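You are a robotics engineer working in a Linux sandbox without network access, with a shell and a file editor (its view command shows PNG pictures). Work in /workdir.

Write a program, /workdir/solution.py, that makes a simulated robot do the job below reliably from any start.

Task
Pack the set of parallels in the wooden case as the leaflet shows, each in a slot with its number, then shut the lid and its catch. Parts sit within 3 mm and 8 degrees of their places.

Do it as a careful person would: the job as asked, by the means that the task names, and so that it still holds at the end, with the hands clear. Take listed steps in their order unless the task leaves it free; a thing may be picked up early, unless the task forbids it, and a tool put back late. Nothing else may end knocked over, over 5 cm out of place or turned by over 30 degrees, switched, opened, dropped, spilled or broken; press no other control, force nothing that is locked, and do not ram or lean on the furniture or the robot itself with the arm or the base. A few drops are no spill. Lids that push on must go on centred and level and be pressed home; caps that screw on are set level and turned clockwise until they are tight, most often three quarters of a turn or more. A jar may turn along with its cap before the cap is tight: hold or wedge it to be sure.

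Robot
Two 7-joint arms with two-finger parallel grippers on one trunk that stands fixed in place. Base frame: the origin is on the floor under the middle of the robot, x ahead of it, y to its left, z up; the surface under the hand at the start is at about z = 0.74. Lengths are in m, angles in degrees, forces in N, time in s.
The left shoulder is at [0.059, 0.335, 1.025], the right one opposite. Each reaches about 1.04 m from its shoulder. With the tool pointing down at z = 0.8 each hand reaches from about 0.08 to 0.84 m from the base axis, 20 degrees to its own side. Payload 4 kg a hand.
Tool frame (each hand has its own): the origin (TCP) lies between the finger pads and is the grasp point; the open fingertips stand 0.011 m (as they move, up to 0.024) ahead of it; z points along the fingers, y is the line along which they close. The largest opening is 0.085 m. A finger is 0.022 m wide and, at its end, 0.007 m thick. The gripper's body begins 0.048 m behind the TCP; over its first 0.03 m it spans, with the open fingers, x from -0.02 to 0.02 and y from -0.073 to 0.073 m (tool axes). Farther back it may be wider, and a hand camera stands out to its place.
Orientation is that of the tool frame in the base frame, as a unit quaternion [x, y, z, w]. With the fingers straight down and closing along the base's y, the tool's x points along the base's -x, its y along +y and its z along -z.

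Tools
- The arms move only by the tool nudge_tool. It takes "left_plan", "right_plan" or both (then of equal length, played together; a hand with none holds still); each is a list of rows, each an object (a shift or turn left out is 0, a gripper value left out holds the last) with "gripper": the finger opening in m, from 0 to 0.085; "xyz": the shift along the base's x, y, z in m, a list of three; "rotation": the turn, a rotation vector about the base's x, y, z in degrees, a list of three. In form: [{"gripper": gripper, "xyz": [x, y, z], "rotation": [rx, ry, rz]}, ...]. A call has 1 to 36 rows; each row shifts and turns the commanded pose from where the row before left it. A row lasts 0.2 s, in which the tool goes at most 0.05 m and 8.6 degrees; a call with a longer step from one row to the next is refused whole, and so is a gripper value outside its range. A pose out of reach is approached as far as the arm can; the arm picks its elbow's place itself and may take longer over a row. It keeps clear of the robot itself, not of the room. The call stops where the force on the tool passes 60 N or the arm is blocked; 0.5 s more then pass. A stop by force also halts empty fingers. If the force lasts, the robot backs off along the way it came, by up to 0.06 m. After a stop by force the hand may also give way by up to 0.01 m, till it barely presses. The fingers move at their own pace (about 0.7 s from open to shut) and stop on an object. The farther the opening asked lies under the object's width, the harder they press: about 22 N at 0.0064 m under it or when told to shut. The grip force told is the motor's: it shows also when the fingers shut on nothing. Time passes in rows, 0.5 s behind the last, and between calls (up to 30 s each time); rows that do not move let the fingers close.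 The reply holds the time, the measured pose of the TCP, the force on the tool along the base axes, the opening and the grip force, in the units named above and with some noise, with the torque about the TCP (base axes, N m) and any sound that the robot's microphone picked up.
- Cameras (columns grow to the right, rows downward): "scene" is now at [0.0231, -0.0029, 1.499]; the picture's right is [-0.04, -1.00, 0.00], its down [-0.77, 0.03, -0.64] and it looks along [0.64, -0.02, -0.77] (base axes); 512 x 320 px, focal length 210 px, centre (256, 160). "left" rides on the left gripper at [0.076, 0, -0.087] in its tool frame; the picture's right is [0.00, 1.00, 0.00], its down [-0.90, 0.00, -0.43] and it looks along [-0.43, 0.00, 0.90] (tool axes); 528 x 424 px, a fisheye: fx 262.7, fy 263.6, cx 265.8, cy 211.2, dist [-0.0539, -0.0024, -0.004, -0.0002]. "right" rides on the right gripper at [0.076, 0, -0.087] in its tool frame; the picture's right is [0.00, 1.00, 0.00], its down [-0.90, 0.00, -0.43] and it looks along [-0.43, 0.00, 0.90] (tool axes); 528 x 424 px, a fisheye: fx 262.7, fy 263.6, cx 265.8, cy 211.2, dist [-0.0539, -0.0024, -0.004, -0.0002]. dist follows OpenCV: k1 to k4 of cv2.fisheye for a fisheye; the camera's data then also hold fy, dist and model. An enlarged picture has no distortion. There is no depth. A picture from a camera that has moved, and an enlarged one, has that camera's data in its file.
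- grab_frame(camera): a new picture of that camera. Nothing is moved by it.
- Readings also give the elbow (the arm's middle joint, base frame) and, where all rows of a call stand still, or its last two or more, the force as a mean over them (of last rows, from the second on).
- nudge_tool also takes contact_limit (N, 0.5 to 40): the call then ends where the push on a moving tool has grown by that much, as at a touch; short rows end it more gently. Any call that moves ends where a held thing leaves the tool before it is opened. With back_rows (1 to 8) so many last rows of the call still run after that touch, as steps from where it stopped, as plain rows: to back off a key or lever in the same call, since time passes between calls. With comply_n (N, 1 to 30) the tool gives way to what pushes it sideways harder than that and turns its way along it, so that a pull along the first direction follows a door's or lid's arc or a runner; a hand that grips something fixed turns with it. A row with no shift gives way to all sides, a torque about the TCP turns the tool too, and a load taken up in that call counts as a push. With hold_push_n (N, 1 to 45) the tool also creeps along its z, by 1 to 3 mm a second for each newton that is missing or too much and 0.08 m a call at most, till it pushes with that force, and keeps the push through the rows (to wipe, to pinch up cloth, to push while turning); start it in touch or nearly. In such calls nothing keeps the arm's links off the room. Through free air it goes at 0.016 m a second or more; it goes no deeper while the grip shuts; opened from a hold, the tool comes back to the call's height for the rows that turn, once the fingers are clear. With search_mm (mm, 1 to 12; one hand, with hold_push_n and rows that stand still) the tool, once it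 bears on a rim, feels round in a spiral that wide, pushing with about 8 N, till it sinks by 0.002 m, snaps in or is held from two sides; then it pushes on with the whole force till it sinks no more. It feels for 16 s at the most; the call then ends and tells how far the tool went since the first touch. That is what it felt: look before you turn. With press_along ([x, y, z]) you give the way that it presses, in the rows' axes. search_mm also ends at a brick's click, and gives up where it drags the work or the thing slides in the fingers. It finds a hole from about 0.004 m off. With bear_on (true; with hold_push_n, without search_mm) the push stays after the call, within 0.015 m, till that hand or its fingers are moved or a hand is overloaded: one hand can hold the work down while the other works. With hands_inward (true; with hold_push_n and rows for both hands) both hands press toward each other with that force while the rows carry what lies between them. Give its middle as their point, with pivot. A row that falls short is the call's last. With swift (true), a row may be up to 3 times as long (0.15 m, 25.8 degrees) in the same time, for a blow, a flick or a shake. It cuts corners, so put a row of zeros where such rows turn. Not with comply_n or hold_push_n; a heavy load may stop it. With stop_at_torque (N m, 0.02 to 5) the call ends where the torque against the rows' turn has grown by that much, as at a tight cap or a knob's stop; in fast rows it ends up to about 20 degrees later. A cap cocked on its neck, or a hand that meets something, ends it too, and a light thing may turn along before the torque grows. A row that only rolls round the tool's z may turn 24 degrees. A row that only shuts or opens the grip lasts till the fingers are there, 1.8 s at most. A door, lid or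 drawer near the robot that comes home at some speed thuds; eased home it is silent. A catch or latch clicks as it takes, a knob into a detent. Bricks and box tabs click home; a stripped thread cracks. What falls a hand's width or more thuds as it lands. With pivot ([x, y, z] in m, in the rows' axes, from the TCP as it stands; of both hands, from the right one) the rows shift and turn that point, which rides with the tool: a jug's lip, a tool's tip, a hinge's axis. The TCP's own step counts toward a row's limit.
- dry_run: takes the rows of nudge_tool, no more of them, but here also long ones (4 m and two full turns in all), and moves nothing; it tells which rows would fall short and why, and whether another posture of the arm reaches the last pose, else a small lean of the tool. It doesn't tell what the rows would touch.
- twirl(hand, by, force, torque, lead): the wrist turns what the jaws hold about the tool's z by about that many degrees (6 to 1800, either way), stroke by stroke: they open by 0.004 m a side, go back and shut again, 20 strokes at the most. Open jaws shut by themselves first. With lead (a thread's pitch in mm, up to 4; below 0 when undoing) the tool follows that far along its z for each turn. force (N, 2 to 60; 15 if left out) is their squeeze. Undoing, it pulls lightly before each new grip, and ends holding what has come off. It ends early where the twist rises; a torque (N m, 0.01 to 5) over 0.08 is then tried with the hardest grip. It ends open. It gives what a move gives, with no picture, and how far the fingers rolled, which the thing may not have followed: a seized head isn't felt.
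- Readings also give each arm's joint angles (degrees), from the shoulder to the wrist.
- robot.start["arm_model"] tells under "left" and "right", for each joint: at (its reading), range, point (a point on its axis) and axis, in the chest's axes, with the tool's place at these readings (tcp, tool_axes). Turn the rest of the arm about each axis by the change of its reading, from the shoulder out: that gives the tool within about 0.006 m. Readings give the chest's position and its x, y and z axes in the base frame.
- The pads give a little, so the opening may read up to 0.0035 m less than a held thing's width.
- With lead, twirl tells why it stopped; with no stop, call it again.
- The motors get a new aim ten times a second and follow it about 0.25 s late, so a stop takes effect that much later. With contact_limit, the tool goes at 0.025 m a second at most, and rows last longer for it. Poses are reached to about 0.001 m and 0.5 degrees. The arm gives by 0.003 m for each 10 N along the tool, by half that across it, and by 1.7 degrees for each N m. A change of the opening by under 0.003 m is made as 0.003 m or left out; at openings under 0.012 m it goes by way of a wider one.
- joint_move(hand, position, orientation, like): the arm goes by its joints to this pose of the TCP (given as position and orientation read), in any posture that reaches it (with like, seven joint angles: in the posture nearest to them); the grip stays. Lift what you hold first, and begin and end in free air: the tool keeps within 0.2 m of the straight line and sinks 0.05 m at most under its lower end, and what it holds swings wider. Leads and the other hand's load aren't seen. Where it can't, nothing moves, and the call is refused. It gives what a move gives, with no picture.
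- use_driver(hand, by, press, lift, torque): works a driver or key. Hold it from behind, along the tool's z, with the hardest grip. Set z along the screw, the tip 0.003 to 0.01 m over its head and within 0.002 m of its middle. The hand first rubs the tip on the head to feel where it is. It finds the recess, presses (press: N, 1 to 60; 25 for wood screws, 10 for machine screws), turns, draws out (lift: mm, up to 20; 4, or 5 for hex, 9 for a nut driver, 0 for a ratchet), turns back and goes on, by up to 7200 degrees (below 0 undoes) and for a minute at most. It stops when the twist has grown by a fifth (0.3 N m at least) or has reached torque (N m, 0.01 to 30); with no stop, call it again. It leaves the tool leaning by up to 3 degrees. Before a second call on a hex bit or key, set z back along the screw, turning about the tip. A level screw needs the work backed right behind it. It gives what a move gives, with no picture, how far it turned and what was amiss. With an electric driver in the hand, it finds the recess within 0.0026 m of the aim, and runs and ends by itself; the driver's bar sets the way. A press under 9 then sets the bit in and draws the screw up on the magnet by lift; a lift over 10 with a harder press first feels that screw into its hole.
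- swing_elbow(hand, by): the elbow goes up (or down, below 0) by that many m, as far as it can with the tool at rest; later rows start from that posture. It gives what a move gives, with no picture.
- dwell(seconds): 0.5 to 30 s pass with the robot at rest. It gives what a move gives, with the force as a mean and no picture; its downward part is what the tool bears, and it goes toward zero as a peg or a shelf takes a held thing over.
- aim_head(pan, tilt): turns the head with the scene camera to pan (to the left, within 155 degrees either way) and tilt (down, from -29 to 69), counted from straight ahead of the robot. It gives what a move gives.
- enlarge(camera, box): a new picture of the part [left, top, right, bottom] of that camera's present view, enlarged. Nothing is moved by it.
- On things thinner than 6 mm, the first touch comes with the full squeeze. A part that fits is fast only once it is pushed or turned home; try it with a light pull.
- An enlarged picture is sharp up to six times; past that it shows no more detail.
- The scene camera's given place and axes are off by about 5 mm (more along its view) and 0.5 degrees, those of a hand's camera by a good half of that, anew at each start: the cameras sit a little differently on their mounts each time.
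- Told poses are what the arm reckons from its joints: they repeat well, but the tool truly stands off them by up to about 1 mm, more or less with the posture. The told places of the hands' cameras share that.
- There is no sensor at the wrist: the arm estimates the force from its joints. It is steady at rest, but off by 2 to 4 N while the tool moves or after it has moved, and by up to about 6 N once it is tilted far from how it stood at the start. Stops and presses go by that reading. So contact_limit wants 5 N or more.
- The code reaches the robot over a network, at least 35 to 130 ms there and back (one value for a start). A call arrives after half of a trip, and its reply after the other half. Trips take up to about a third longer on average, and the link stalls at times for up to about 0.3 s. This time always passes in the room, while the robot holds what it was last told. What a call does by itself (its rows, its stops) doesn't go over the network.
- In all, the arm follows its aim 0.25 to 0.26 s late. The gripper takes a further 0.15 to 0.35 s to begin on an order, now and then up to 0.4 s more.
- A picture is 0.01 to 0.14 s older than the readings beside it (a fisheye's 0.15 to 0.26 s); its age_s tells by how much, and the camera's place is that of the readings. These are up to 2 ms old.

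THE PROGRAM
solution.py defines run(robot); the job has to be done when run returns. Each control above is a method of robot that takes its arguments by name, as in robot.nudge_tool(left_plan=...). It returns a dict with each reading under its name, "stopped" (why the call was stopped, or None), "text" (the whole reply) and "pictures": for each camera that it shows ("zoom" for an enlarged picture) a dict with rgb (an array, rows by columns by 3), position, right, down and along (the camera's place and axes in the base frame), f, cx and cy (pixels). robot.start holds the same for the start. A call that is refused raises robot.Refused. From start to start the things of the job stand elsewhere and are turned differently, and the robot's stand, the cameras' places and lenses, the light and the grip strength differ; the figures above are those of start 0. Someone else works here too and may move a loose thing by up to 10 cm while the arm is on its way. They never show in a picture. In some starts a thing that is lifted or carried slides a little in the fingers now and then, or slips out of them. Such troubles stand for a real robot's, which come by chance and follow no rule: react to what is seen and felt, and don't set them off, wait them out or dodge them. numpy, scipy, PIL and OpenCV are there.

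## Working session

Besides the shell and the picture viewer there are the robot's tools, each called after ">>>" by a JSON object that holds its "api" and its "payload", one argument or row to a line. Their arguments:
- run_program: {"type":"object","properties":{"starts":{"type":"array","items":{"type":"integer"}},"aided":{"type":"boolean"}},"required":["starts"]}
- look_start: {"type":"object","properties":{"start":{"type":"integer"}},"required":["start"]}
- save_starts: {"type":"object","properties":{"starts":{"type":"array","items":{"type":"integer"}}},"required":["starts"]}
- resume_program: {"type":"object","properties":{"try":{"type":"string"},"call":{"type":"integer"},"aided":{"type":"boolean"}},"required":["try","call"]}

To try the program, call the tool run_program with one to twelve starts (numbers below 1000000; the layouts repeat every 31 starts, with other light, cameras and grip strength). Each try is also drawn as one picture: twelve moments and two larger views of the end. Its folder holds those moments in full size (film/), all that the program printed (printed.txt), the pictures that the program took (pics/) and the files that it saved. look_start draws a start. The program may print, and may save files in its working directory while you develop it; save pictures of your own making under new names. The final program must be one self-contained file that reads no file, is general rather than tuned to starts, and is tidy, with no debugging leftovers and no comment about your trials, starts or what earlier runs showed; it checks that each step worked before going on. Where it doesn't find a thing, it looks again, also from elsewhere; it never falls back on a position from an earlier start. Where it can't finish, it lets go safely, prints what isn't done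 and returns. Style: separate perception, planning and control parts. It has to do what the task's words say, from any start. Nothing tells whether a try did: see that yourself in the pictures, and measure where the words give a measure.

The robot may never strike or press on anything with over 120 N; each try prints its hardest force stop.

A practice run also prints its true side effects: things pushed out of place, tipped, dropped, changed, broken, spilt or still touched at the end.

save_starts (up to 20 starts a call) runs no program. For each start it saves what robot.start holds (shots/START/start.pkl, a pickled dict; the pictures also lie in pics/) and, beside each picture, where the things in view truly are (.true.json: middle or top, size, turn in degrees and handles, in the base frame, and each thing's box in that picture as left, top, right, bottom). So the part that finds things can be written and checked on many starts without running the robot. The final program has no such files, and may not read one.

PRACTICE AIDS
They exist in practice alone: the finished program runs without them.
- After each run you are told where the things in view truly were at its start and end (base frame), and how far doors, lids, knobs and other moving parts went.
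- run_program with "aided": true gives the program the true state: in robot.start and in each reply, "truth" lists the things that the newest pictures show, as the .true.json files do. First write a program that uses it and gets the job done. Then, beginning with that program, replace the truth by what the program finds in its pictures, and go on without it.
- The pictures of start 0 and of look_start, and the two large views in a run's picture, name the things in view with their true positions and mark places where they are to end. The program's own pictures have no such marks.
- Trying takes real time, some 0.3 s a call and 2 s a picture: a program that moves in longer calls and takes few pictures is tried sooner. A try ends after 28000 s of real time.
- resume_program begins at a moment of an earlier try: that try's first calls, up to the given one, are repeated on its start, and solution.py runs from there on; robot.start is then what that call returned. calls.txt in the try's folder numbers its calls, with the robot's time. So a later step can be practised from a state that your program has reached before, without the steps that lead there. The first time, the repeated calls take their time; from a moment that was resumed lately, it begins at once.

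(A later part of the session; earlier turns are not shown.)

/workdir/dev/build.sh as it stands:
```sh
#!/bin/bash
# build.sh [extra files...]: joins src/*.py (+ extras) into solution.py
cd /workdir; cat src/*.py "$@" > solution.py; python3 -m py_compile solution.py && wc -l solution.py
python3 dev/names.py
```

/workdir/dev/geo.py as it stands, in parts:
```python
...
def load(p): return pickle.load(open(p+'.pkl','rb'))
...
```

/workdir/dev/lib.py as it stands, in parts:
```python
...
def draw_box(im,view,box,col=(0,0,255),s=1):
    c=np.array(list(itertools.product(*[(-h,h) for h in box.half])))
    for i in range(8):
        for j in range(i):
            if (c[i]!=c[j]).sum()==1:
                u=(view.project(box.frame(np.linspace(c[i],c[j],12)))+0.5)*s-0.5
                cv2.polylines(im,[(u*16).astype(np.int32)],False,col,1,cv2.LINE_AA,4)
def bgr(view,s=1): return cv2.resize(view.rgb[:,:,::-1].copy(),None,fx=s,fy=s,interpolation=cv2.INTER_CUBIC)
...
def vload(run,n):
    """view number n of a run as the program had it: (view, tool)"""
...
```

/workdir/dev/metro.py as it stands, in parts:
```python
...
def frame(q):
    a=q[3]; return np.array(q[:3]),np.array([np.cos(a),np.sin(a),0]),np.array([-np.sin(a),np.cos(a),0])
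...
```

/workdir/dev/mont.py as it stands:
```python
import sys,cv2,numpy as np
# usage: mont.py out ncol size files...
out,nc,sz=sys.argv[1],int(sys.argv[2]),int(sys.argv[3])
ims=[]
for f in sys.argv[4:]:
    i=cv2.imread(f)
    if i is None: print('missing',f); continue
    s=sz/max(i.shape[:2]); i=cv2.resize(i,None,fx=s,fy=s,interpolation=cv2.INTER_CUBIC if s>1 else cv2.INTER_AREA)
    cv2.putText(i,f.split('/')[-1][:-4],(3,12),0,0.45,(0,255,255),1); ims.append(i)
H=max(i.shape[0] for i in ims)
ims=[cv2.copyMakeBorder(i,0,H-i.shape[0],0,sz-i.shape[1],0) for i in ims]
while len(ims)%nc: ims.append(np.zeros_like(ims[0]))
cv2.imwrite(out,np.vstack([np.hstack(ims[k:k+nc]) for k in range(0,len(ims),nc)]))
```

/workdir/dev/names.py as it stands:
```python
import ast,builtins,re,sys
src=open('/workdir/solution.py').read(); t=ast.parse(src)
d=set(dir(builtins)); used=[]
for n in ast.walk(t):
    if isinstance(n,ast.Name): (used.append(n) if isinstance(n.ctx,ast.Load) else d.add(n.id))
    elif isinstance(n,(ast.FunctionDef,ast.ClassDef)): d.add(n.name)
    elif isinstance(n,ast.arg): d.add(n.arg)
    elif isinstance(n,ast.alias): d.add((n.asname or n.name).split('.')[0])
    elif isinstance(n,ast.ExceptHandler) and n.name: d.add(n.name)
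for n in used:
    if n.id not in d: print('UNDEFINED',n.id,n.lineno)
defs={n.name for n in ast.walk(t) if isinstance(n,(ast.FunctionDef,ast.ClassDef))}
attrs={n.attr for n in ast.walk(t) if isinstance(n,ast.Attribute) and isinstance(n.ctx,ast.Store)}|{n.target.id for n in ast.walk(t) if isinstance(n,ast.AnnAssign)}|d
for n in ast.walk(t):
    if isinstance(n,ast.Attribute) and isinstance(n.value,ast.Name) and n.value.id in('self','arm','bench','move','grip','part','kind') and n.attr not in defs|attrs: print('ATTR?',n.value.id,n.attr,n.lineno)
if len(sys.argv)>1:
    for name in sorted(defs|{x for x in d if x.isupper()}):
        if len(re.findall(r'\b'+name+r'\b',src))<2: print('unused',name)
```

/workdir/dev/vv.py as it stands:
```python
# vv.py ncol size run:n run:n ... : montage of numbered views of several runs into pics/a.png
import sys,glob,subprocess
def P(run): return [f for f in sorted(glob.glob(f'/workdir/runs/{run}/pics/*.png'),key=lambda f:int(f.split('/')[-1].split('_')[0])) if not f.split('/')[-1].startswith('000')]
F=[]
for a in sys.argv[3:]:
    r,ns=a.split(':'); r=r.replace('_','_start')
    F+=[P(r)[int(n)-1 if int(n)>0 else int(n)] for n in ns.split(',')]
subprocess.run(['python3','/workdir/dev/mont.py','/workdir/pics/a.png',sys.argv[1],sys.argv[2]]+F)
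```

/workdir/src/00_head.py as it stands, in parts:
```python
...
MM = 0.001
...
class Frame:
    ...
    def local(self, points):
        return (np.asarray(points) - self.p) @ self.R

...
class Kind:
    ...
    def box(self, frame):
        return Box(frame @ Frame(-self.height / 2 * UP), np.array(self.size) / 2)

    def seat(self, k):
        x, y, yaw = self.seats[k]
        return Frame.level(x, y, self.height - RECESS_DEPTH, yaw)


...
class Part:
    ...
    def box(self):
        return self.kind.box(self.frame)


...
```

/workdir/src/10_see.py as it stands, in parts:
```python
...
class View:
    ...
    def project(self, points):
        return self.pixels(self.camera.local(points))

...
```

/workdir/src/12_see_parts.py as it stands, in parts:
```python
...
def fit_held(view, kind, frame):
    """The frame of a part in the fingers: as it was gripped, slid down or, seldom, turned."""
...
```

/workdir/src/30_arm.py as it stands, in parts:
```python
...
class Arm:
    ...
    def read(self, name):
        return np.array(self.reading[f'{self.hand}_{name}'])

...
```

```bash
cd /workdir; for s in 25 27 12 36; do echo == $s; grep -v "stage\|held\|  case\|pinch\|  seat \|TAKE\|RACK\|LAY\|^ *\[\|seated" runs/016_start$s/log.txt | cut -c1-230 | uniq -f2 | head -40; done
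```

```text
== 25
  30.1 v005 CAL left [0.9518 1.1803 1.6651] [ 0.0467 -0.3723  0.0587] [ 0.776  -0.0042  0.768 ] 126.86263719938785
  45.7 v007 CAL right [ 0.6758  3.7633 -1.384 ] [ 0.255  -0.0897  0.1479] [ 0.7755 -0.004   0.768 ] 126.6201652907586
  67.1 v009 SPOTS oilstone [([0.572, 0.48], 119), ([0.852, -0.265], 1458), ([0.574, 0.506], 412), ([0.861, -0.269], 1123), ([0.566, 0.468], 108), ([0.856, -0.265], 1028), ([0.566, 0.508], 358), ([0.86, -0.268], 1328), ([0.564, 0.4
  83.3 v013   guesses [0.46 0.41 0.41 0.39 0.39 0.38 0.36 0.35]
  83.3 v013   find [(0.59, [0.858, -0.265, 0.759]), (0.59, [0.858, -0.264, 0.759]), (0.48, [0.857, -0.265, 0.742]), (0.46, [0.858, -0.264, 0.76])]
  83.3 v013 FOUND oilstone near [ 0.852  -0.2653] 4 (array([ 0.8584, -0.2647,  0.76  ]), array([-0., -0.,  1.]), 52)
  83.3 v013 SPOTS oil bottle [([0.575, 0.484], 252), ([0.563, 0.477], 158), ([0.562, 0.492], 155)]
 106.3 v014   elbow left 0.053988142704723074
 114.4 v017   find [(0.27, [0.569, 0.47, 0.78]), (0.46, [0.568, 0.47, 0.784]), (0.15, [0.565, 0.477, 0.774])]
 114.4 v017 FOUND oil bottle near [0.5753 0.484 ] 4 (array([0.5679, 0.4695, 0.784 ]), array([-0.,  0.,  1.]), 108)
 179.8 v025 DRAG [array([-0.06 ,  0.025,  0.   ]), array([-0.04,  0.  ,  0.  ])] 1.5632701543821437
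 193.4 v026   leg [ 8.8 -6.2 -0.3] 0.0163
 196.2 v026   leg [11.8 -2.9 -0.3] 0.0163
 204.5 v028 CASE AGAIN [-2.0, -2.8, 0.1, 0.0, 0.0, 3.3]
 417.3 v054 TROUBLE the 38 mm parallel does not go into its place
 422.0 v054 TROUBLE the 38 mm parallel slipped out of the fingers
 422.0 v054 FOUND 38 mm parallel near [ 0.6229 -0.1232] 0 False
 422.0 v054 SPOTS 38 mm parallel []
 427.9 v055 SPOTS 38 mm parallel [([0.672, -0.399], 9878), ([0.423, -0.033], 817), ([0.402, 0.065], 110), ([0.425, 0.377], 6872)]
 440.1 v059   guesses [0.33 0.33 0.27 0.26 0.26 0.25 0.24 0.23]
 440.1 v059   find [(0.2, [0.709, -0.416, 0.746]), (0.21, [0.745, -0.416, 0.745]), (0.17, [0.703, -0.418, 0.746]), (0.17, [0.64, -0.419, 0.742])]
 440.1 v059 FOUND 38 mm parallel near [ 0.6724 -0.399 ] 4 None
 461.0 v063   guesses [0.41 0.39 0.38 0.37 0.37 0.36 0.36 0.35]
 461.0 v063   find [(0.43, [0.486, 0.295, 0.773]), (0.33, [0.483, 0.294, 0.772]), (0.29, [0.484, 0.298, 0.777]), (0.3, [0.484, 0.296, 0.776])]
 461.0 v063 FOUND 38 mm parallel near [0.4253 0.3767] 4 (array([0.4863, 0.2946, 0.7727]), array([-0.  , -0.73,  0.69]), 90)
 494.1 v067 TROUBLE the 38 mm parallel is out of reach
 494.1 v067 STOPPED the 38 mm parallel could not be packed
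== 27
   1.2 v000 UNTWIST time_s: 8.1
left_position: [0.4555, 0.2952, 1.1399]
left_orientation: [0.002, 1.0, 0.002, -0.001]
left_wrist_force: [-1.6, -0.5, 0.9]
left_torque: [0.0, -0.27, -0.05]
left_grip_width: 0.0851
left_joint angles: [-4.0, 12.0, -11.8, 76.0, 2.7, 92.4, 172.7]
left_elbow: [0.1459, 0.341, 1.4369]
right_position: [0.5213, -0.1535, 1.0331]
right_orientation: [0.0, 1.0, 0.0, 0.0]
right_wrist_force: [-1.0, 0.0, -0.8]
right_torque: [-0.05, -0.17, -0.05]
right_grip_width: 0.0851
right_joint angles: [-0.6, 30.7, -37.2, 73.9, 18.2, 81.2, 144.6]
right_elbow: [0.271, -0.339, 1.3889]
chest position: [-0.0, -0.0002, 1.025]
chest axes: [[1.0, 0.0, 0.0], [0.0, 1.0, 0.0], [0.0, 0.0, 1.0]]
  39.7 v005 CAL left [-0.5853 -0.0069 -2.302 ] [-0.2155 -0.039  -0.0197] [0.6518 0.0939 0.768 ] 160.0250359584785
  55.8 v007 CAL right [-0.2383 -1.7131  3.5211] [-0.1234 -0.1247 -0.0193] [0.6527 0.094  0.768 ] 160.03283158614923
  74.4 v009 SPOTS oilstone [([0.514, 0.528], 94), ([0.755, -0.123], 1197), ([0.767, -0.094], 187), ([0.757, -0.123], 837), ([0.505, 0.533], 135)]
  93.8 v013   guesses [0.47 0.44 0.44 0.36 0.33 0.32 0.32 0.32]
  93.8 v013   find [(0.58, [0.758, -0.121, 0.759]), (0.57, [0.758, -0.122, 0.76]), (0.58, [0.758, -0.121, 0.758]), (0.45, [0.748, -0.117, 0.753])]
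  93.8 v013 FOUND oilstone near [ 0.7546 -0.1232] 4 (array([ 0.7583, -0.1215,  0.76  ]), array([ 0., -0.,  1.]), 69)
  93.8 v013 SPOTS oil bottle [([0.516, 0.531], 184), ([0.502, 0.545], 110)]
 117.0 v015   elbow left 0.05881404894618325
 121.0 v017   find [(0.25, [0.512, 0.521, 0.781]), (0.45, [0.511, 0.52, 0.784]), (0.13, [0.516, 0.523, 0.777])]
 121.0 v017 FOUND oil bottle near [0.5162 0.5308] 4 (array([0.5111, 0.52  , 0.784 ]), array([-0., -0.,  1.]), 35)
 212.7 v027 DRAG [] None
 675.8 v075   elbow left 0.06081519429507143
 717.9 v079   elbow left 0.033625174702223815
 848.3 v091   lid [-2.4, -0.1, 0.6, -0.3, -0.6, 0.2] [-5.8 -2.   3.6] 0.026
 854.5 v092   shut [0.2, 0.6, 0.2, 0.0, 0.0, 0.0] 117 0.9572649572649573
 861.5 v092 !! left None ['heard: click'] False [  8.4  61.    2.1  54.8 -10.3  66.  -73.4]
 861.5 v092   catch [5.2, 0.1, -0.5, -0.2, 0.2, -0.4] [0.7 7.9 0.4] 1
== 12
  32.9 v005 CAL left [-0.5976 -3.0361  2.1859] [ 0.1109 -0.0819 -0.0374] [ 0.5979 -0.0116  0.768 ] -7.3209926896387545
  48.6 v007 CAL right [ 3.3163 -0.321   2.4342] [ 0.2288 -0.2096 -0.1006] [ 0.5969 -0.012   0.768 ] -6.855873989245184
  69.2 v009 SPOTS oilstone [([0.64, -0.334], 778), ([0.522, 0.186], 108), ([0.627, -0.337], 911), ([0.653, -0.338], 97), ([0.622, -0.333], 364), ([0.506, 0.181], 92), ([0.631, -0.337], 778), ([0.63, -0.337], 1357)]
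  86.8 v013   guesses [0.47 0.46 0.44 0.43 0.43 0.36 0.36 0.33]
  86.8 v013   find [(0.55, [0.631, -0.337, 0.76]), (0.55, [0.631, -0.337, 0.76]), (0.52, [0.631, -0.337, 0.761]), (0.53, [0.631, -0.337, 0.761])]
  86.8 v013 FOUND oilstone near [ 0.6296 -0.3374] 4 (array([ 0.6313, -0.3368,  0.76  ]), array([ 0., -0.,  1.]), -11)
  86.8 v013 SPOTS oil bottle [([0.531, 0.188], 171), ([0.506, 0.182], 144)]
 111.3 v017   find [(0.34, [0.513, 0.186, 0.787]), (0.5, [0.515, 0.186, 0.785]), (0.16, [0.517, 0.181, 0.779])]
 111.3 v017 FOUND oil bottle near [0.5311 0.1879] 4 (array([0.5144, 0.1859, 0.784 ]), array([-0.,  0.,  1.]), -54)
 134.5 v018   elbow left 0.03374221868605787
 187.2 v025 DRAG [] None
 659.9 v078 TROUBLE the 22 mm parallel slipped out of the fingers
 663.5 v078 !! left None ['heard: thud, thud'] False [ 22.   18.   10.  120.3  -4.4  42.2  -6.1]
 672.2 v082   guesses [0.39 0.38 0.36 0.33 0.32 0.29 0.28 0.28]
 672.2 v082   find [(0.16, [0.523, 0.296, 0.758]), (0.15, [0.523, 0.296, 0.757]), (0.62, [0.518, 0.295, 0.766]), (0.24, [0.516, 0.295, 0.768])]
 672.2 v082 FOUND 22 mm parallel near [0.4235 0.3155] 4 (array([0.5169, 0.295 , 0.7656]), array([ 0., -0.,  1.]), -90)
 715.4 v087 TROUBLE the 18 mm parallel is not where it was
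 728.9 v091   guesses [0.32 0.31 0.31 0.28 0.28 0.28 0.27 0.27]
 728.9 v091   find [(0.27, [0.487, 0.31, 0.759]), (0.26, [0.487, 0.309, 0.759]), (0.36, [0.567, 0.259, 0.754]), (0.21, [0.519, 0.28, 0.759])]
 728.9 v091 FOUND 18 mm parallel near [0.5182 0.2953] 4 (array([0.5667, 0.2751, 0.7464]), array([-0.  , -0.9 , -0.44]), 0)
 749.4 v092   elbow right 0.030095254727195764
 767.9 v095 TROUBLE the 18 mm parallel is out of reach
 767.9 v095 STOPPED the 18 mm parallel could not be packed
== 36
  32.9 v005 CAL left [-2.5777 -2.1545 -2.0327] [-0.0713 -0.0961 -0.0221] [0.6911 0.0838 0.768 ] 178.55591459366917
  48.3 v007 CAL right [0.733  0.1015 3.4333] [-0.117   0.1258  0.0615] [0.6912 0.083  0.768 ] 178.39066147724347
  57.7 v007   elbow left 0.03647187819146924
  71.5 v009 SPOTS oilstone [([0.502, 0.323], 153), ([0.609, -0.295], 522), ([0.493, 0.331], 126), ([0.609, -0.299], 976)]
  91.5 v013   guesses [0.49 0.48 0.43 0.39 0.38 0.37 0.35 0.34]
  91.5 v013   find [(0.58, [0.609, -0.297, 0.759]), (0.58, [0.609, -0.297, 0.759]), (0.54, [0.609, -0.297, 0.759]), (0.45, [0.605, -0.304, 0.746])]
  91.5 v013 FOUND oilstone near [ 0.6093 -0.2991] 4 (array([ 0.6084, -0.2975,  0.76  ]), array([0., 0., 1.]), 148)
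  91.5 v013 SPOTS oil bottle [([0.509, 0.3], 83), ([0.505, 0.341], 248), ([0.489, 0.294], 184), ([0.491, 0.346], 112)]
 115.2 v017   find [(0.33, [0.501, 0.3, 0.782]), (0.49, [0.501, 0.299, 0.784]), (0.16, [0.508, 0.3, 0.775])]
 115.2 v017 FOUND oil bottle near [0.5047 0.3409] 4 (array([0.5001, 0.2988, 0.784 ]), array([-0., -0.,  1.]), 0)
 185.6 v025 DRAG [] None
 308.9 v038 TROUBLE the 42 mm parallel slipped out of the fingers
 320.6 v039   elbow right 0.03119462518699745
 335.8 v042   guesses [0.49 0.49 0.48 0.44 0.41 0.41 0.4  0.4 ]
 335.8 v042   find [(0.55, [0.668, -0.187, 0.769]), (0.67, [0.666, -0.187, 0.773]), (0.47, [0.669, -0.187, 0.765]), (0.65, [0.666, -0.187, 0.774])]
 335.8 v042 FOUND 42 mm parallel near [ 0.6235 -0.178 ] 4 (array([ 0.6662, -0.1872,  0.7732]), array([ 0.  , -0.88,  0.48]), -90)
 335.8 v042 TROUBLE the 42 mm parallel is out of reach
 335.8 v042 STOPPED the 42 mm parallel could not be packed
```

View /workdir/runs/016_start25/film.png

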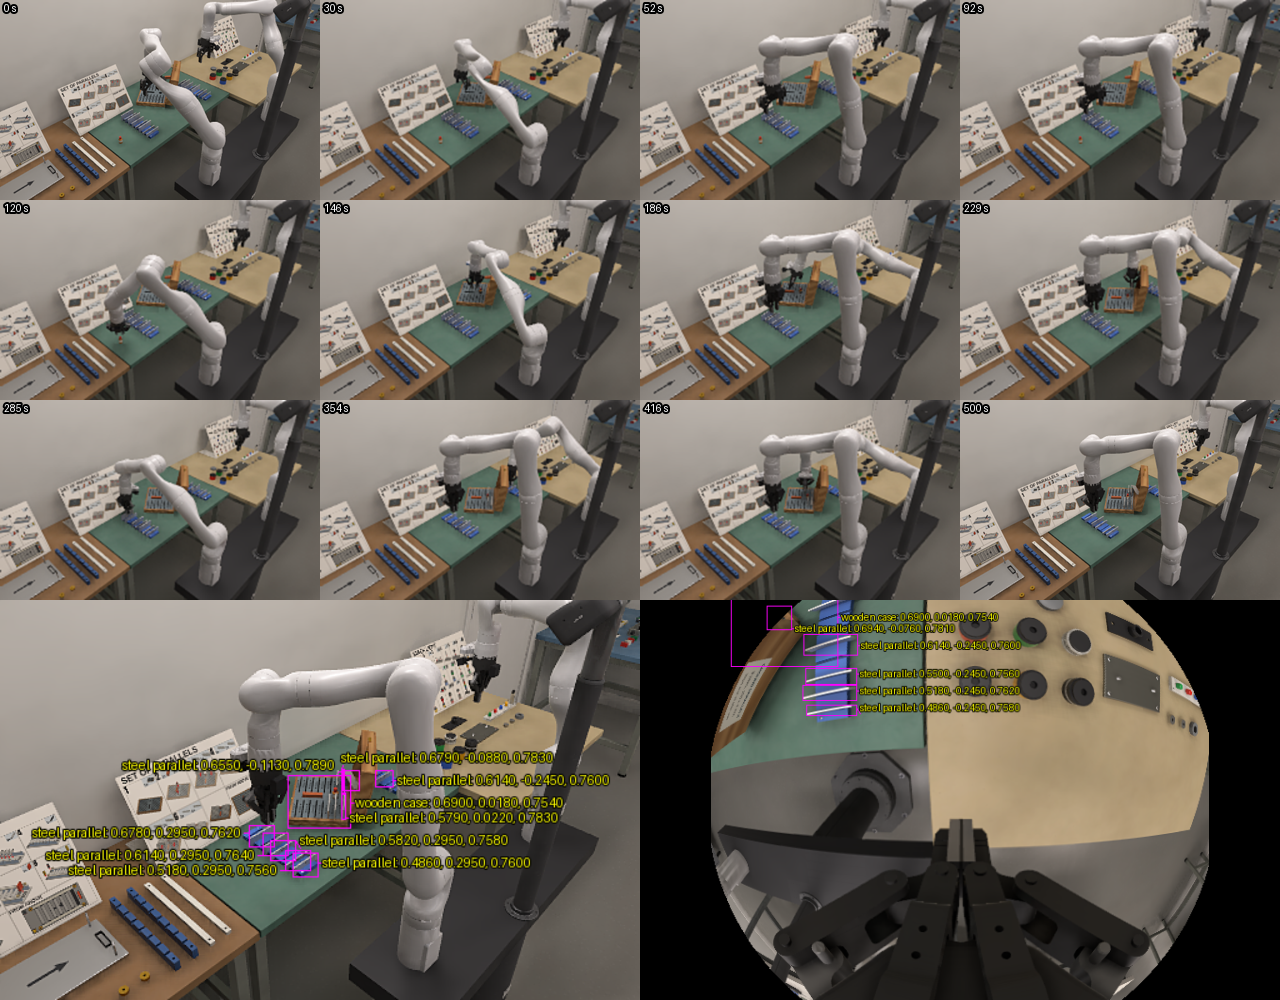

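```bash
cd /workdir && awk '$1>345 && $1<425' runs/016_start25/log.txt | cut -c1-260; echo; awk '$1>645 && $1<665' runs/016_start12/log.txt | cut -c1-200; echo;  awk '$1>295 && $1<322' runs/016_start36/log.txt | cut -c1-200; python3 dev/vv.py 4 400 016_25:45,46,47,54 016_36:38,39,41,42; tail -5 runs/016_start36/calls.txt | cut -c1-200
```

```text
 349.9 v046 TAKE 38 mm parallel right [-1.2, -0.4, -0.1, 0.0, -0.0, -0.0] 0.73 cost 1.48 grip [4.2, 0.0, 11.6]
 353.6 v046   pinch 0.0038 [3.3 0.4 0.6]
 365.0 v047   case [0.5, -0.2, -0.2, 0.0, 0.0, 0.0]
 365.0 v047   held [(0.42, [1.3, -0.2, -0.0, 0.0, -0.0, -0.1]), (0.5, [-0.9, -0.1, -6.6, 0.0, -0.0, -0.1]), (0.45, [0.6, -0.2, -4.5, 0.0, -1.3, -0.1])]
 367.9 v048   case [-0.5, -0.3, 0.3, 0.0, 0.0, -0.0]
 367.9 v048   held [(0.46, [1.3, -0.2, -0.0, 0.0, 0.0, -0.2]), (0.59, [-0.7, -0.2, -6.3, 0.0, -0.0, -0.1]), (0.53, [-0.3, -0.2, -5.8, 0.0, -0.6, -0.1])]
 369.6 v048   stage True [0.3, -0.3, 0.5, 0.2, 0.2, 0.4] [ 0.9 -0.1 -3.5]
 370.8 v048   stage True [-0.1, 0.8, -0.3, -0.3, -0.4, -0.1] [ 1.7  1.  -2. ]
 372.1 v048   stage True [0.0, -0.7, 0.1, 0.2, 0.1, -0.0] [ 1.4 -2.9 -1.4]
 374.1 v048   stage True [0.5, -0.2, 2.5, -0.2, -0.0, 0.1] [2.3 0.  1.4]
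 375.4 v048   seat [1.9, -2.1, 6.4, -0.6, -0.0, -0.0] [-1.2  0.9 10.3]
 378.1 v049   case [-0.2, -0.1, 0.0, 0.0, 0.0, -0.0]
 378.1 v049   held [(0.42, [2.0, -0.3, -0.0, -0.0, 0.0, -0.1]), (0.52, [0.6, -0.2, -3.1, -0.0, 0.0, -0.1]), (0.47, [0.3, -0.2, -3.5, -0.0, 0.5, -0.1])]
 381.1 v050   case [0.3, 0.2, -0.0, 0.0, 0.0, -0.0]
 381.1 v050   held [(0.6, [2.4, -0.3, -0.9, -0.0, -0.4, -0.1]), (0.59, [1.7, -0.3, -2.1, -0.0, 0.0, -0.1]), (0.55, [0.1, -0.2, -4.4, -0.0, 1.5, -0.1])]
 383.1 v050   stage True [0.2, -0.6, 0.7, -0.0, -0.0, -0.1] [ 1.5  0.3 -1. ]
 384.2 v050   stage True [0.0, 0.1, 0.5, -0.0, -0.0, -0.2] [ 2.5 -0.3  0. ]
 385.6 v050   stage True [-1.3, -0.5, 4.5, 0.2, 0.1, 0.2] [ 1.2 -1.1  5.6]
 387.5 v050   stage True [0.2, -1.4, 7.6, -0.4, 0.5, -0.0] [ 0.7 -2.7 14.8]
 388.9 v050   seat [1.8, -4.4, 11.7, -1.0, 0.5, 0.0] [ 0.4 -1.3 20.6]
 391.6 v051   case [-0.2, -0.1, -0.1, 0.0, 0.0, -0.0]
 391.6 v051   held [(0.4, [2.3, -0.2, -0.0, 0.0, -0.0, -0.0]), (0.51, [0.2, -0.2, -3.0, 0.0, 0.0, -0.1]), (0.46, [0.3, -0.2, -3.7, 0.0, 0.9, -0.1])]
 394.6 v052   case [0.2, 0.1, 0.0, 0.0, 0.0, 0.1]
 394.6 v052   held [(0.49, [2.3, -0.2, -0.0, 0.0, 0.0, -0.2]), (0.59, [1.2, -0.2, -2.5, 0.0, 0.0, -0.1]), (0.54, [0.2, -0.3, -3.8, 0.0, 0.9, -0.1])]
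 396.6 v052   stage True [0.3, -0.2, -0.1, -0.2, -0.2, 0.2] [ 2.8 -0.5 -3. ]
 397.9 v052   stage True [0.1, -0.2, -0.2, -0.2, -0.2, 0.2] [ 2.8 -0.3 -3.1]
 399.2 v052   stage True [-1.3, -1.0, 3.4, 0.1, 0.2, -0.3] [ 0.8 -0.8  2.3]
 401.2 v052   stage True [1.5, -1.7, 5.4, -0.2, 0.5, 0.1] [1. 0. 8.]
 402.5 v052   seat [2.8, -2.9, 9.6, -0.4, 0.5, 0.1] [ 0.6  0.8 16. ]
 405.2 v053   case [-1.6, -1.2, 0.3, 0.0, 0.0, -0.3]
 405.2 v053   held [(0.55, [1.9, -0.2, -0.9, -0.0, -0.1, -0.1]), (0.51, [0.5, -0.2, -2.2, -0.0, 0.0, -0.1]), (0.46, [0.0, -0.2, -3.8, -0.0, 1.5, -0.1])]
 408.4 v054   case [1.3, 0.9, -0.4, 0.0, 0.0, 0.2]
 408.4 v054   held [(0.6, [2.0, -0.3, -0.9, -0.0, -0.3, -0.2]), (0.55, [0.3, -0.2, -2.6, -0.0, 0.0, -0.2]), (0.52, [0.4, -0.2, -3.3, -0.0, 0.9, -0.3])]
 410.2 v054   stage True [0.5, 0.8, -1.2, -0.1, 0.4, 0.1] [ 1.3  1.5 -1. ]
 411.4 v054   stage True [-0.9, 0.3, -1.0, 0.1, -0.1, -0.0] [ 0.3 -0.6 -2.4]
 412.7 v054   stage True [0.1, -1.4, 3.5, -0.1, 0.2, 0.1] [ 0.5 -1.1  1. ]
 414.7 v054   stage True [0.3, -1.3, 6.6, -0.3, 0.3, 0.1] [ 0.3 -1.   9.9]
 416.0 v054   seat [1.4, -2.8, 11.0, -0.6, 0.0, 0.2] [-1.  -0.1 16.4]
 417.3 v054 TROUBLE the 38 mm parallel does not go into its place
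 422.0 v054 !! right stopped in row 11 (right hand): the held thing left the tool; the commanded pose is now the measured one [] False [ 11.8  42.8 -24.4  40.9  16.8  96.2 140.3]
 422.0 v054 TROUBLE the 38 mm parallel slipped out of the fingers
 422.0 v054 FOUND 38 mm parallel near [ 0.6229 -0.1232] 0 False
 422.0 v054 SPOTS 38 mm parallel []

 651.1 v078 TAKE 22 mm parallel left [-0.2, -0.2, -0.6, -0.0, -0.0, -0.0] 0.69 cost 1.52 grip [0.0, 0.0, 11.9]
 654.7 v078   pinch 0.004 [-0.8  0.   1.8]
 659.9 v078 !! left stopped in row 9 (left hand): the held thing left the tool; the commanded pose is now the measured one ['heard: thud'] False [ -1.9  15.7  -5.1 111.8   1.9  52.2  87.4]
 659.9 v078 TROUBLE the 22 mm parallel slipped out of the fingers
 663.5 v078 !! left None ['heard: thud, thud'] False [ 22.   18.   10.  120.3  -4.4  42.2  -6.1]

 300.4 v038 TAKE 42 mm parallel right [-0.2, 0.6, -0.1, 0.0, -0.0, 0.1] 0.73 cost 1.05 grip [0.0, 0.0, 11.9]
 304.3 v038   pinch 0.004 [-0.8 -1.1 -0.6]
 308.9 v038 !! right stopped in row 5 (right hand): the held thing left the tool; the commanded pose is now the measured one [] False [ 25.7  41.8  22.7  61.6 -15.   79.3 -87. ]
 308.9 v038 TROUBLE the 42 mm parallel slipped out of the fingers
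 320.6 v039   elbow right 0.03119462518699745
154 331.5 s nudge_tool
155 331.6 s enlarge
156 335.8 s nudge_tool
157 335.8 s enlarge
158 344.2 s nudge_tool
```

View /workdir/pics/a.png

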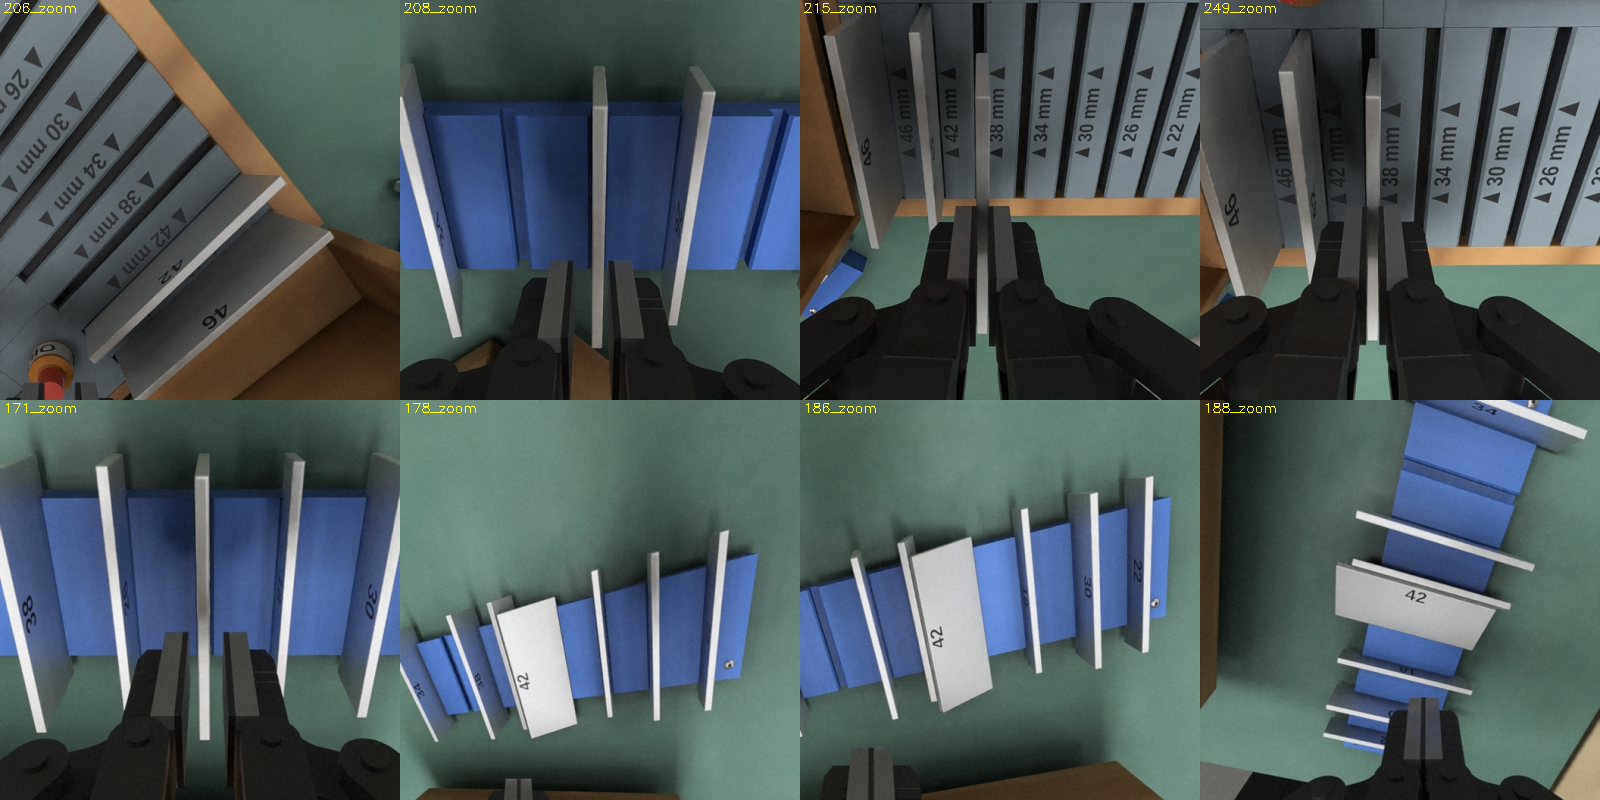

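```bash
cd /workdir && awk '$2>345 && $2<392' runs/016_start25/calls.txt | tr '\n' ';'; echo; python3 - <<'E'
import json,glob
f=sorted(glob.glob('/workdir/shots/*/pics/*right.true.json'))[0]
d=json.load(open(f)); print(json.dumps(d)[:900])
E
grep -h "left the tool" -B3 runs/013*/log.txt runs/011*/log.txt runs/015*/log.txt | cut -c1-110
```

```text
175 349.9 s nudge_tool;176 350.0 s enlarge;177 352.2 s nudge_tool;178 353.6 s nudge_tool;179 354.8 s nudge_tool;180 363.5 s nudge_tool;181 365.0 s nudge_tool;182 365.1 s enlarge;183 367.9 s nudge_tool;184 367.9 s enlarge;185 369.6 s nudge_tool;186 370.8 s nudge_tool;187 372.1 s nudge_tool;188 374.1 s nudge_tool;189 375.4 s nudge_tool;190 376.7 s nudge_tool;191 378.1 s nudge_tool;192 378.1 s enlarge;193 381.1 s nudge_tool;194 381.1 s enlarge;195 383.1 s nudge_tool;196 384.2 s nudge_tool;197 385.6 s nudge_tool;198 387.5 s nudge_tool;199 388.9 s nudge_tool;200 390.0 s nudge_tool;201 391.6 s nudge_tool;202 391.6 s enlarge;
{"time_s": 0.0, "things": [{"name": "wooden case", "centre": [0.636, 0.026, 0.754], "size": [0.276, 0.201, 0.028], "yaw": -177.0, "tilt": 0, "foot_top_z": [0.74, 0.768], "box": [311, 131, 437, 301]}, {"name": "steel parallel", "centre": [0.536, 0.295, 0.76], "size": [0.1, 0.004, 0.026], "yaw": -90.0, "tilt": 0, "foot_top_z": [0.747, 0.773], "box": [475, 173, 507, 183]}, {"name": "steel parallel", "centre": [0.568, 0.295, 0.756], "size": [0.1, 0.004, 0.018], "yaw": -90.0, "tilt": 0, "foot_top_z": [0.747, 0.765], "box": [472, 188, 502, 196]}, {"name": "steel parallel", "centre": [0.6, 0.295, 0.766], "size": [0.1, 0.004, 0.038], "yaw": -90.0, "tilt": 0, "foot_top_z": [0.747, 0.785], "box": [468, 204, 504, 214]}, {"name": "steel parallel", "centre": [0.632, 0.295, 0.758], "size": [0.1, 0.004, 0.022], "yaw": -90.0,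 "tilt": 0, "foot_top_z": [0.747, 0.769], "box": [464, 218, 495, 226]}, {"name"
 286.5 v037  lies [0.4, -0.1, -0.2, -0.0, -0.0, -0.0] 286.5
 296.1 v038 TAKE 34 mm parallel right [0.5, -0.4, -0.8, 0.0, -0.1, -0.0] cost 1.33
 299.5 v038  grip 0.004 [ 0.3 -1.6 -0.9] [0.1, 0.0, -0.6, 0.1, -0.3, -0.3]
 303.9 v038 !! right stopped in row 6 (right hand): the held thing left the tool; the commanded pose is now th
 303.9 v038 TROUBLE the right arm was stopped on its way: stopped in row 6 (right hand): the held thing left t
--
 361.6 v048  lies [0.9, 0.1, -0.2, 0.0, -0.1, -0.0] 361.6
 370.6 v049 TAKE 30 mm parallel right [-0.3, 0.3, -0.6, 0.0, -0.1, 0.0] cost 1.23
 374.1 v049  grip 0.004 [-1.2 -1.4  0.7] [-0.2, -0.0, 0.0, -0.3, 0.2, 0.3]
 375.3 v049 !! right stopped in row 3 (right hand): the held thing left the tool; the commanded pose is now th
--
 508.1 v069  lies [0.7, 0.1, -0.5, -0.0, -0.1, 0.2] 508.1
 517.1 v070 TAKE 22 mm parallel left [-0.4, -0.0, -0.7, 0.0, -0.2, 0.1] cost 1.53
 520.6 v070  grip 0.0041 [-0.4 -0.6  0.8] [-0.1, -0.1, -0.3, 0.2, -0.0, 0.2]
 522.0 v070 !! left stopped in row 3 (left hand): the held thing left the tool; the commanded pose is now the 
--
 562.6 v077  lies [0.8, -0.1, -0.5, 0.0, -0.0, -0.0] 562.6
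 572.1 v078 TAKE 18 mm parallel right [0.0, -0.1, -0.8, -0.0, -0.1, -0.1] cost 2.16
 575.9 v078  grip 0.0041 [-0.2  0.1  0.6] [-0.6, 0.5, -0.4, -0.3, 0.0, -0.0]
 577.2 v078 !! right stopped in row 3 (right hand): the held thing left the tool; the commanded pose is now th
--
 577.0 v073  lies [0.1, 0.1, -0.6, -0.0, -0.1, -0.0] 577.0
 587.3 v074 TAKE 18 mm parallel left [1.3, -0.6, -0.8, -0.0, -0.1, -0.1] cost 1.63
 591.0 v074  grip 0.004 [ 1.2 -2.7  2.5] [-0.1, 0.3, -0.1, 0.2, -0.1, -0.1]
 594.6 v074 !! left stopped in row 9 (left hand): the held thing left the tool; the commanded pose is now the 
 594.6 v074 TROUBLE the left arm was stopped on its way: stopped in row 9 (left hand): the held thing left the
--
  60.0 v009 RACK [('30', [0.5172, -0.2456, 0.777]), ('38', [0.645, -0.2448, 0.785]), ('34', [0.7088, -0.2444, 
  67.7 v010 TAKE oil bottle left [1.2, -4.2, 2.1, -0.1, -0.4, 6.8] cost 1.84
  71.5 v010  grip 0.013 [-0.6  0.5  1.1] [0.2, -0.1, 0.3, 0.3, 0.2, 0.3]
  81.0 v010 !! left stopped in row 35 (left hand): the held thing left the tool; the commanded pose is now the
  81.0 v010 TROUBLE the left arm was stopped on its way: stopped in row 35 (left hand): the held thing left th
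--
 144.7 v021 TROUBLE the oil bottle does not go into its place
 159.0 v022 TAKE oil bottle left [0.0, 0.1, 0.0, 0.0, 0.0, -0.0] 0.47 cost 1.02
 162.6 v022   pinch 0.0128 [-0.2 -1.8  2.9]
 168.3 v022 !! left stopped in row 14 (left hand): the held thing left the tool; the commanded pose is now the
```

```bash
cd /workdir
cat > dev/exp6.py <<'E'


def run(robot):
    r = robot.grab_frame(camera='right')
    print(r['right_position'], r['right_orientation'])
    p = np.array(r['right_position'])
    for t in r['truth'] if isinstance(r['truth'], list) else r['truth']['things']:
        if np.linalg.norm(np.array(t['centre']) - p) < 0.05 or 'case' in t['name']:
            print(t)
E
dev/build.sh dev/log.py dev/exp6.py
```

```text
2208 solution.py
ATTR? arm shape 986
```

>>> {"api": "resume_program", "payload": {
  "try": "016_start25",
  "call": 184,
  "aided": true
}}

```text
start 25: the program crashed; ended at 368 s after 1 calls; force stops 0; side effects: parb is still touched; picture: runs/017_start25/film.png
truly, at the start (base frame, m): wooden case middle [0.778, -0.002, 0.754], turned 127.0 degrees; steel parallel middle [0.486, 0.295, 0.76], turned -90.0 degrees; steel parallel middle [0.518, 0.295, 0.756], turned -90.0 degrees; steel parallel middle [0.55, 0.295, 0.766], turned -90.0 degrees; steel parallel middle [0.582, 0.295, 0.758], turned -90.0 degrees; steel parallel middle [0.614, 0.295, 0.764], turned -90.0 degrees; steel parallel middle [0.646, 0.295, 0.77], turned -90.0 degrees; steel parallel middle [0.678, 0.295, 0.762], turned -90.0 degrees; steel parallel middle [0.71, 0.295, 0.768], turned -90.0 degrees; steel parallel middle [0.486, -0.245, 0.758], turned -90.0 degrees; steel parallel middle [0.518, -0.245, 0.762], turned -90.0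 degrees; steel parallel middle [0.55, -0.245, 0.756], turned -90.0 degrees; steel parallel middle [0.582, -0.245, 0.768], turned -90.0 degrees; steel parallel middle [0.614, -0.245, 0.76], turned -90.0 degrees; steel parallel middle [0.646, -0.245, 0.766], turned -90.0 degrees; steel parallel middle [0.678, -0.245, 0.77], turned -90.0 degrees
truly, at the end (base frame, m): wooden case middle [0.69, 0.018, 0.754], turned 130.0 degrees; steel parallel middle [0.486, 0.295, 0.76], turned -90.0 degrees; steel parallel middle [0.518, 0.295, 0.756], turned -90.0 degrees; steel parallel middle [0.55, 0.295, 0.766], turned -90.0 degrees; steel parallel middle [0.582, 0.295, 0.758], turned -90.0 degrees; steel parallel middle [0.614, 0.295, 0.764], turned -90.0 degrees; steel parallel middle [0.58, 0.022, 0.783], turned -50.0 degrees; steel parallel middle [0.678, 0.295, 0.762], turned -90.0 degrees; steel parallel middle [0.599, 0.038, 0.781], turned -50.0 degrees; steel parallel middle [0.486, -0.245, 0.758], turned -90.0 degrees; steel parallel middle [0.518, -0.245, 0.762], turned -90.0 degrees; steel parallel middle [0.55, -0.245, 0.756], turned -90.0 degrees; steel parallel middle [0.694, -0.076, 0.781], turned -50.0 degrees; steel parallel middle [0.614, -0.245, 0.76], turned -90.0 degrees; steel parallel middle [0.712, -0.064, 0.794], turned 130.0 degrees; steel parallel middle [0.675, -0.092, 0.783], turned -50.0 degrees
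Traceback (most recent call last):
  File "solution.py", line 2204, in run
    print(r['right_position'], r['right_orientation'])
          ~^^^^^^^^^^^^^^^^^^
KeyError: 'right_position'
```

```bash
cd /workdir && cat > dev/exp6.py <<'E'


def run(robot):
    r = robot.grab_frame(camera='right')
    for t in r['truth'] if isinstance(r['truth'], list) else r['truth']['things']:
        if np.linalg.norm(np.array(t['centre']) - [0.712, -0.064, 0.794]) < 0.05 or 'case' in t['name']:
            print(t)
E
dev/build.sh dev/log.py dev/exp6.py; cat > /tmp/t30.py <<'E'
exec(open('/workdir/dev/lib.py').read())
v,tool=vload('016_start25',48)
k=v.load.kind; f=tool@v.load.frame
print('nominal',k.box(f).frame.p, 'case',v.bench.case.p, 'seat', k.box(v.bench.case@k.seat(0)).frame.p, 'tool z',tool.R[:,2], f.R[:,0])
g=fit_held(v,k,f); print('fit',k.box(g).frame.p)
im=bgr(v,2); draw_box(im,v,k.box(g),s=2); cv2.imwrite('/workdir/pics/a.png',im[:, 250:800])
E
python3 /tmp/t30.py
```

```text
2206 solution.py
ATTR? arm shape 986
nominal [ 0.7089 -0.0608  0.804 ] case [0.6875 0.0167 0.7678] seat [ 0.7095 -0.0612  0.7788] tool z [ 0.1132 -0.1343 -0.9845] [-0.6409  0.7676 -0.002 ]
fit [ 0.7096 -0.0612  0.7977]
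```

>>> {"api": "resume_program", "payload": {
  "try": "016_start25",
  "call": 184,
  "aided": true
}}

```text
start 25: the program ran to its end; ended at 368 s after 1 calls; force stops 0; side effects: parb is still touched; picture: runs/018_start25/film.png
truly, at the start (base frame, m): wooden case middle [0.778, -0.002, 0.754], turned 127.0 degrees; steel parallel middle [0.486, 0.295, 0.76], turned -90.0 degrees; steel parallel middle [0.518, 0.295, 0.756], turned -90.0 degrees; steel parallel middle [0.55, 0.295, 0.766], turned -90.0 degrees; steel parallel middle [0.582, 0.295, 0.758], turned -90.0 degrees; steel parallel middle [0.614, 0.295, 0.764], turned -90.0 degrees; steel parallel middle [0.646, 0.295, 0.77], turned -90.0 degrees; steel parallel middle [0.678, 0.295, 0.762], turned -90.0 degrees; steel parallel middle [0.71, 0.295, 0.768], turned -90.0 degrees; steel parallel middle [0.486, -0.245, 0.758], turned -90.0 degrees; steel parallel middle [0.518, -0.245, 0.762], turned -90.0 degrees; steel parallel middle [0.55, -0.245, 0.756], turned -90.0 degrees; steel parallel middle [0.582, -0.245, 0.768], turned -90.0 degrees; steel parallel middle [0.614, -0.245, 0.76], turned -90.0 degrees; steel parallel middle [0.646, -0.245, 0.766], turned -90.0 degrees; steel parallel middle [0.678, -0.245, 0.77], turned -90.0 degrees
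truly, at the end (base frame, m): wooden case middle [0.69, 0.018, 0.754], turned 130.0 degrees; steel parallel middle [0.486, 0.295, 0.76], turned -90.0 degrees; steel parallel middle [0.518, 0.295, 0.756], turned -90.0 degrees; steel parallel middle [0.55, 0.295, 0.766], turned -90.0 degrees; steel parallel middle [0.582, 0.295, 0.758], turned -90.0 degrees; steel parallel middle [0.614, 0.295, 0.764], turned -90.0 degrees; steel parallel middle [0.58, 0.022, 0.783], turned -50.0 degrees; steel parallel middle [0.678, 0.295, 0.762], turned -90.0 degrees; steel parallel middle [0.599, 0.038, 0.781], turned -50.0 degrees; steel parallel middle [0.694, -0.076, 0.781], turned -50.0 degrees; steel parallel middle [0.614, -0.245, 0.76], turned -90.0 degrees; steel parallel middle [0.712, -0.064, 0.794], turned 130.0 degrees; steel parallel middle [0.675, -0.092, 0.783], turned -50.0 degrees; steel parallel middle [0.707, -0.245, 0.764], turned -90.0 degrees; oil phial middle [0.649, -0.017, 0.782], turned 119.0 degrees; deburring stone middle [0.709, 0.034, 0.77], turned 130.0 degrees
{'name': 'wooden case', 'centre': [0.69, 0.018, 0.754], 'size': [0.276, 0.201, 0.028], 'yaw': 130.0, 'tilt': 0, 'foot_top_z': [0.74, 0.768]}
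{'name': 'steel parallel', 'centre': [0.694, -0.076, 0.781], 'size': [0.1, 0.004, 0.042], 'yaw': -50.0, 'tilt': 0, 'foot_top_z': [0.76, 0.802]}
{'name': 'steel parallel', 'centre': [0.712, -0.064, 0.794], 'size': [0.1, 0.004, 0.038], 'yaw': 130.0, 'tilt': 2, 'foot_top_z': [0.773, 0.815]}
{'name': 'steel parallel', 'centre': [0.675, -0.092, 0.783], 'size': [0.1, 0.004, 0.046], 'yaw': -50.0, 'tilt': 7, 'foot_top_z': [0.76, 0.806]}
```

View /workdir/pics/a.png

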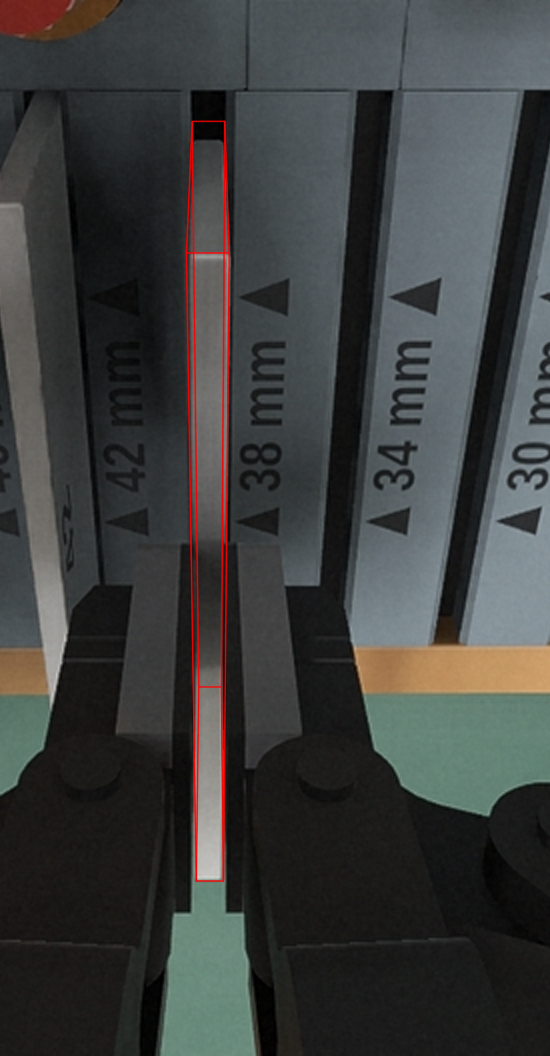

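```bash
cd /workdir
cat > /tmp/t31.py <<'E'
exec(open('/workdir/dev/lib.py').read())
cols=[]
for run in sys.argv[1:]:
    run=run.replace('_','_start')
    for f in sorted(glob.glob(f'/workdir/runs/{run}/v*.pkl')):
        n=int(f[-7:-4]); d=pickle.load(open(f,'rb'))
        if not d[7] or 'parallel' not in d[7][0]: continue
        v,tool=vload(run,n); k=v.load.kind; fr=tool@v.load.frame
        eye=fr.local(v.camera.p); tiles=[]
        for P in ([.05,0,-k.height],[.05,0,0],[-.05,0,0]):
            u=v.project(fr(P)); m=np.float32([[1,0,18-u[0]],[0,1,30-u[1]]])
            t=cv2.warpAffine(v.rgb[:,:,::-1],m,(36,60)); t=np.clip(t*1.4,0,255).astype(np.uint8); t[30,:4]=(0,0,255); t[-1]=255; t[:,-1]=255; tiles.append(t)
        lab=np.zeros((24,36,3),np.uint8); cv2.putText(lab,str(n),(2,10),0,.35,(0,255,255)); cv2.putText(lab,str(int(eye[0]/MM)),(2,21),0,.35,(255,255,255))
        cols.append(np.vstack([lab]+tiles))
while len(cols)%40: cols.append(cols[0]*0)
cv2.imwrite('/workdir/pics/a.png',np.vstack([np.hstack(cols[i:i+40]) for i in range(0,len(cols),40)]))
E
python3 /tmp/t31.py 016_25 016_12 016_27 015_21 015_22 016_36
```

```text
(no output)
```

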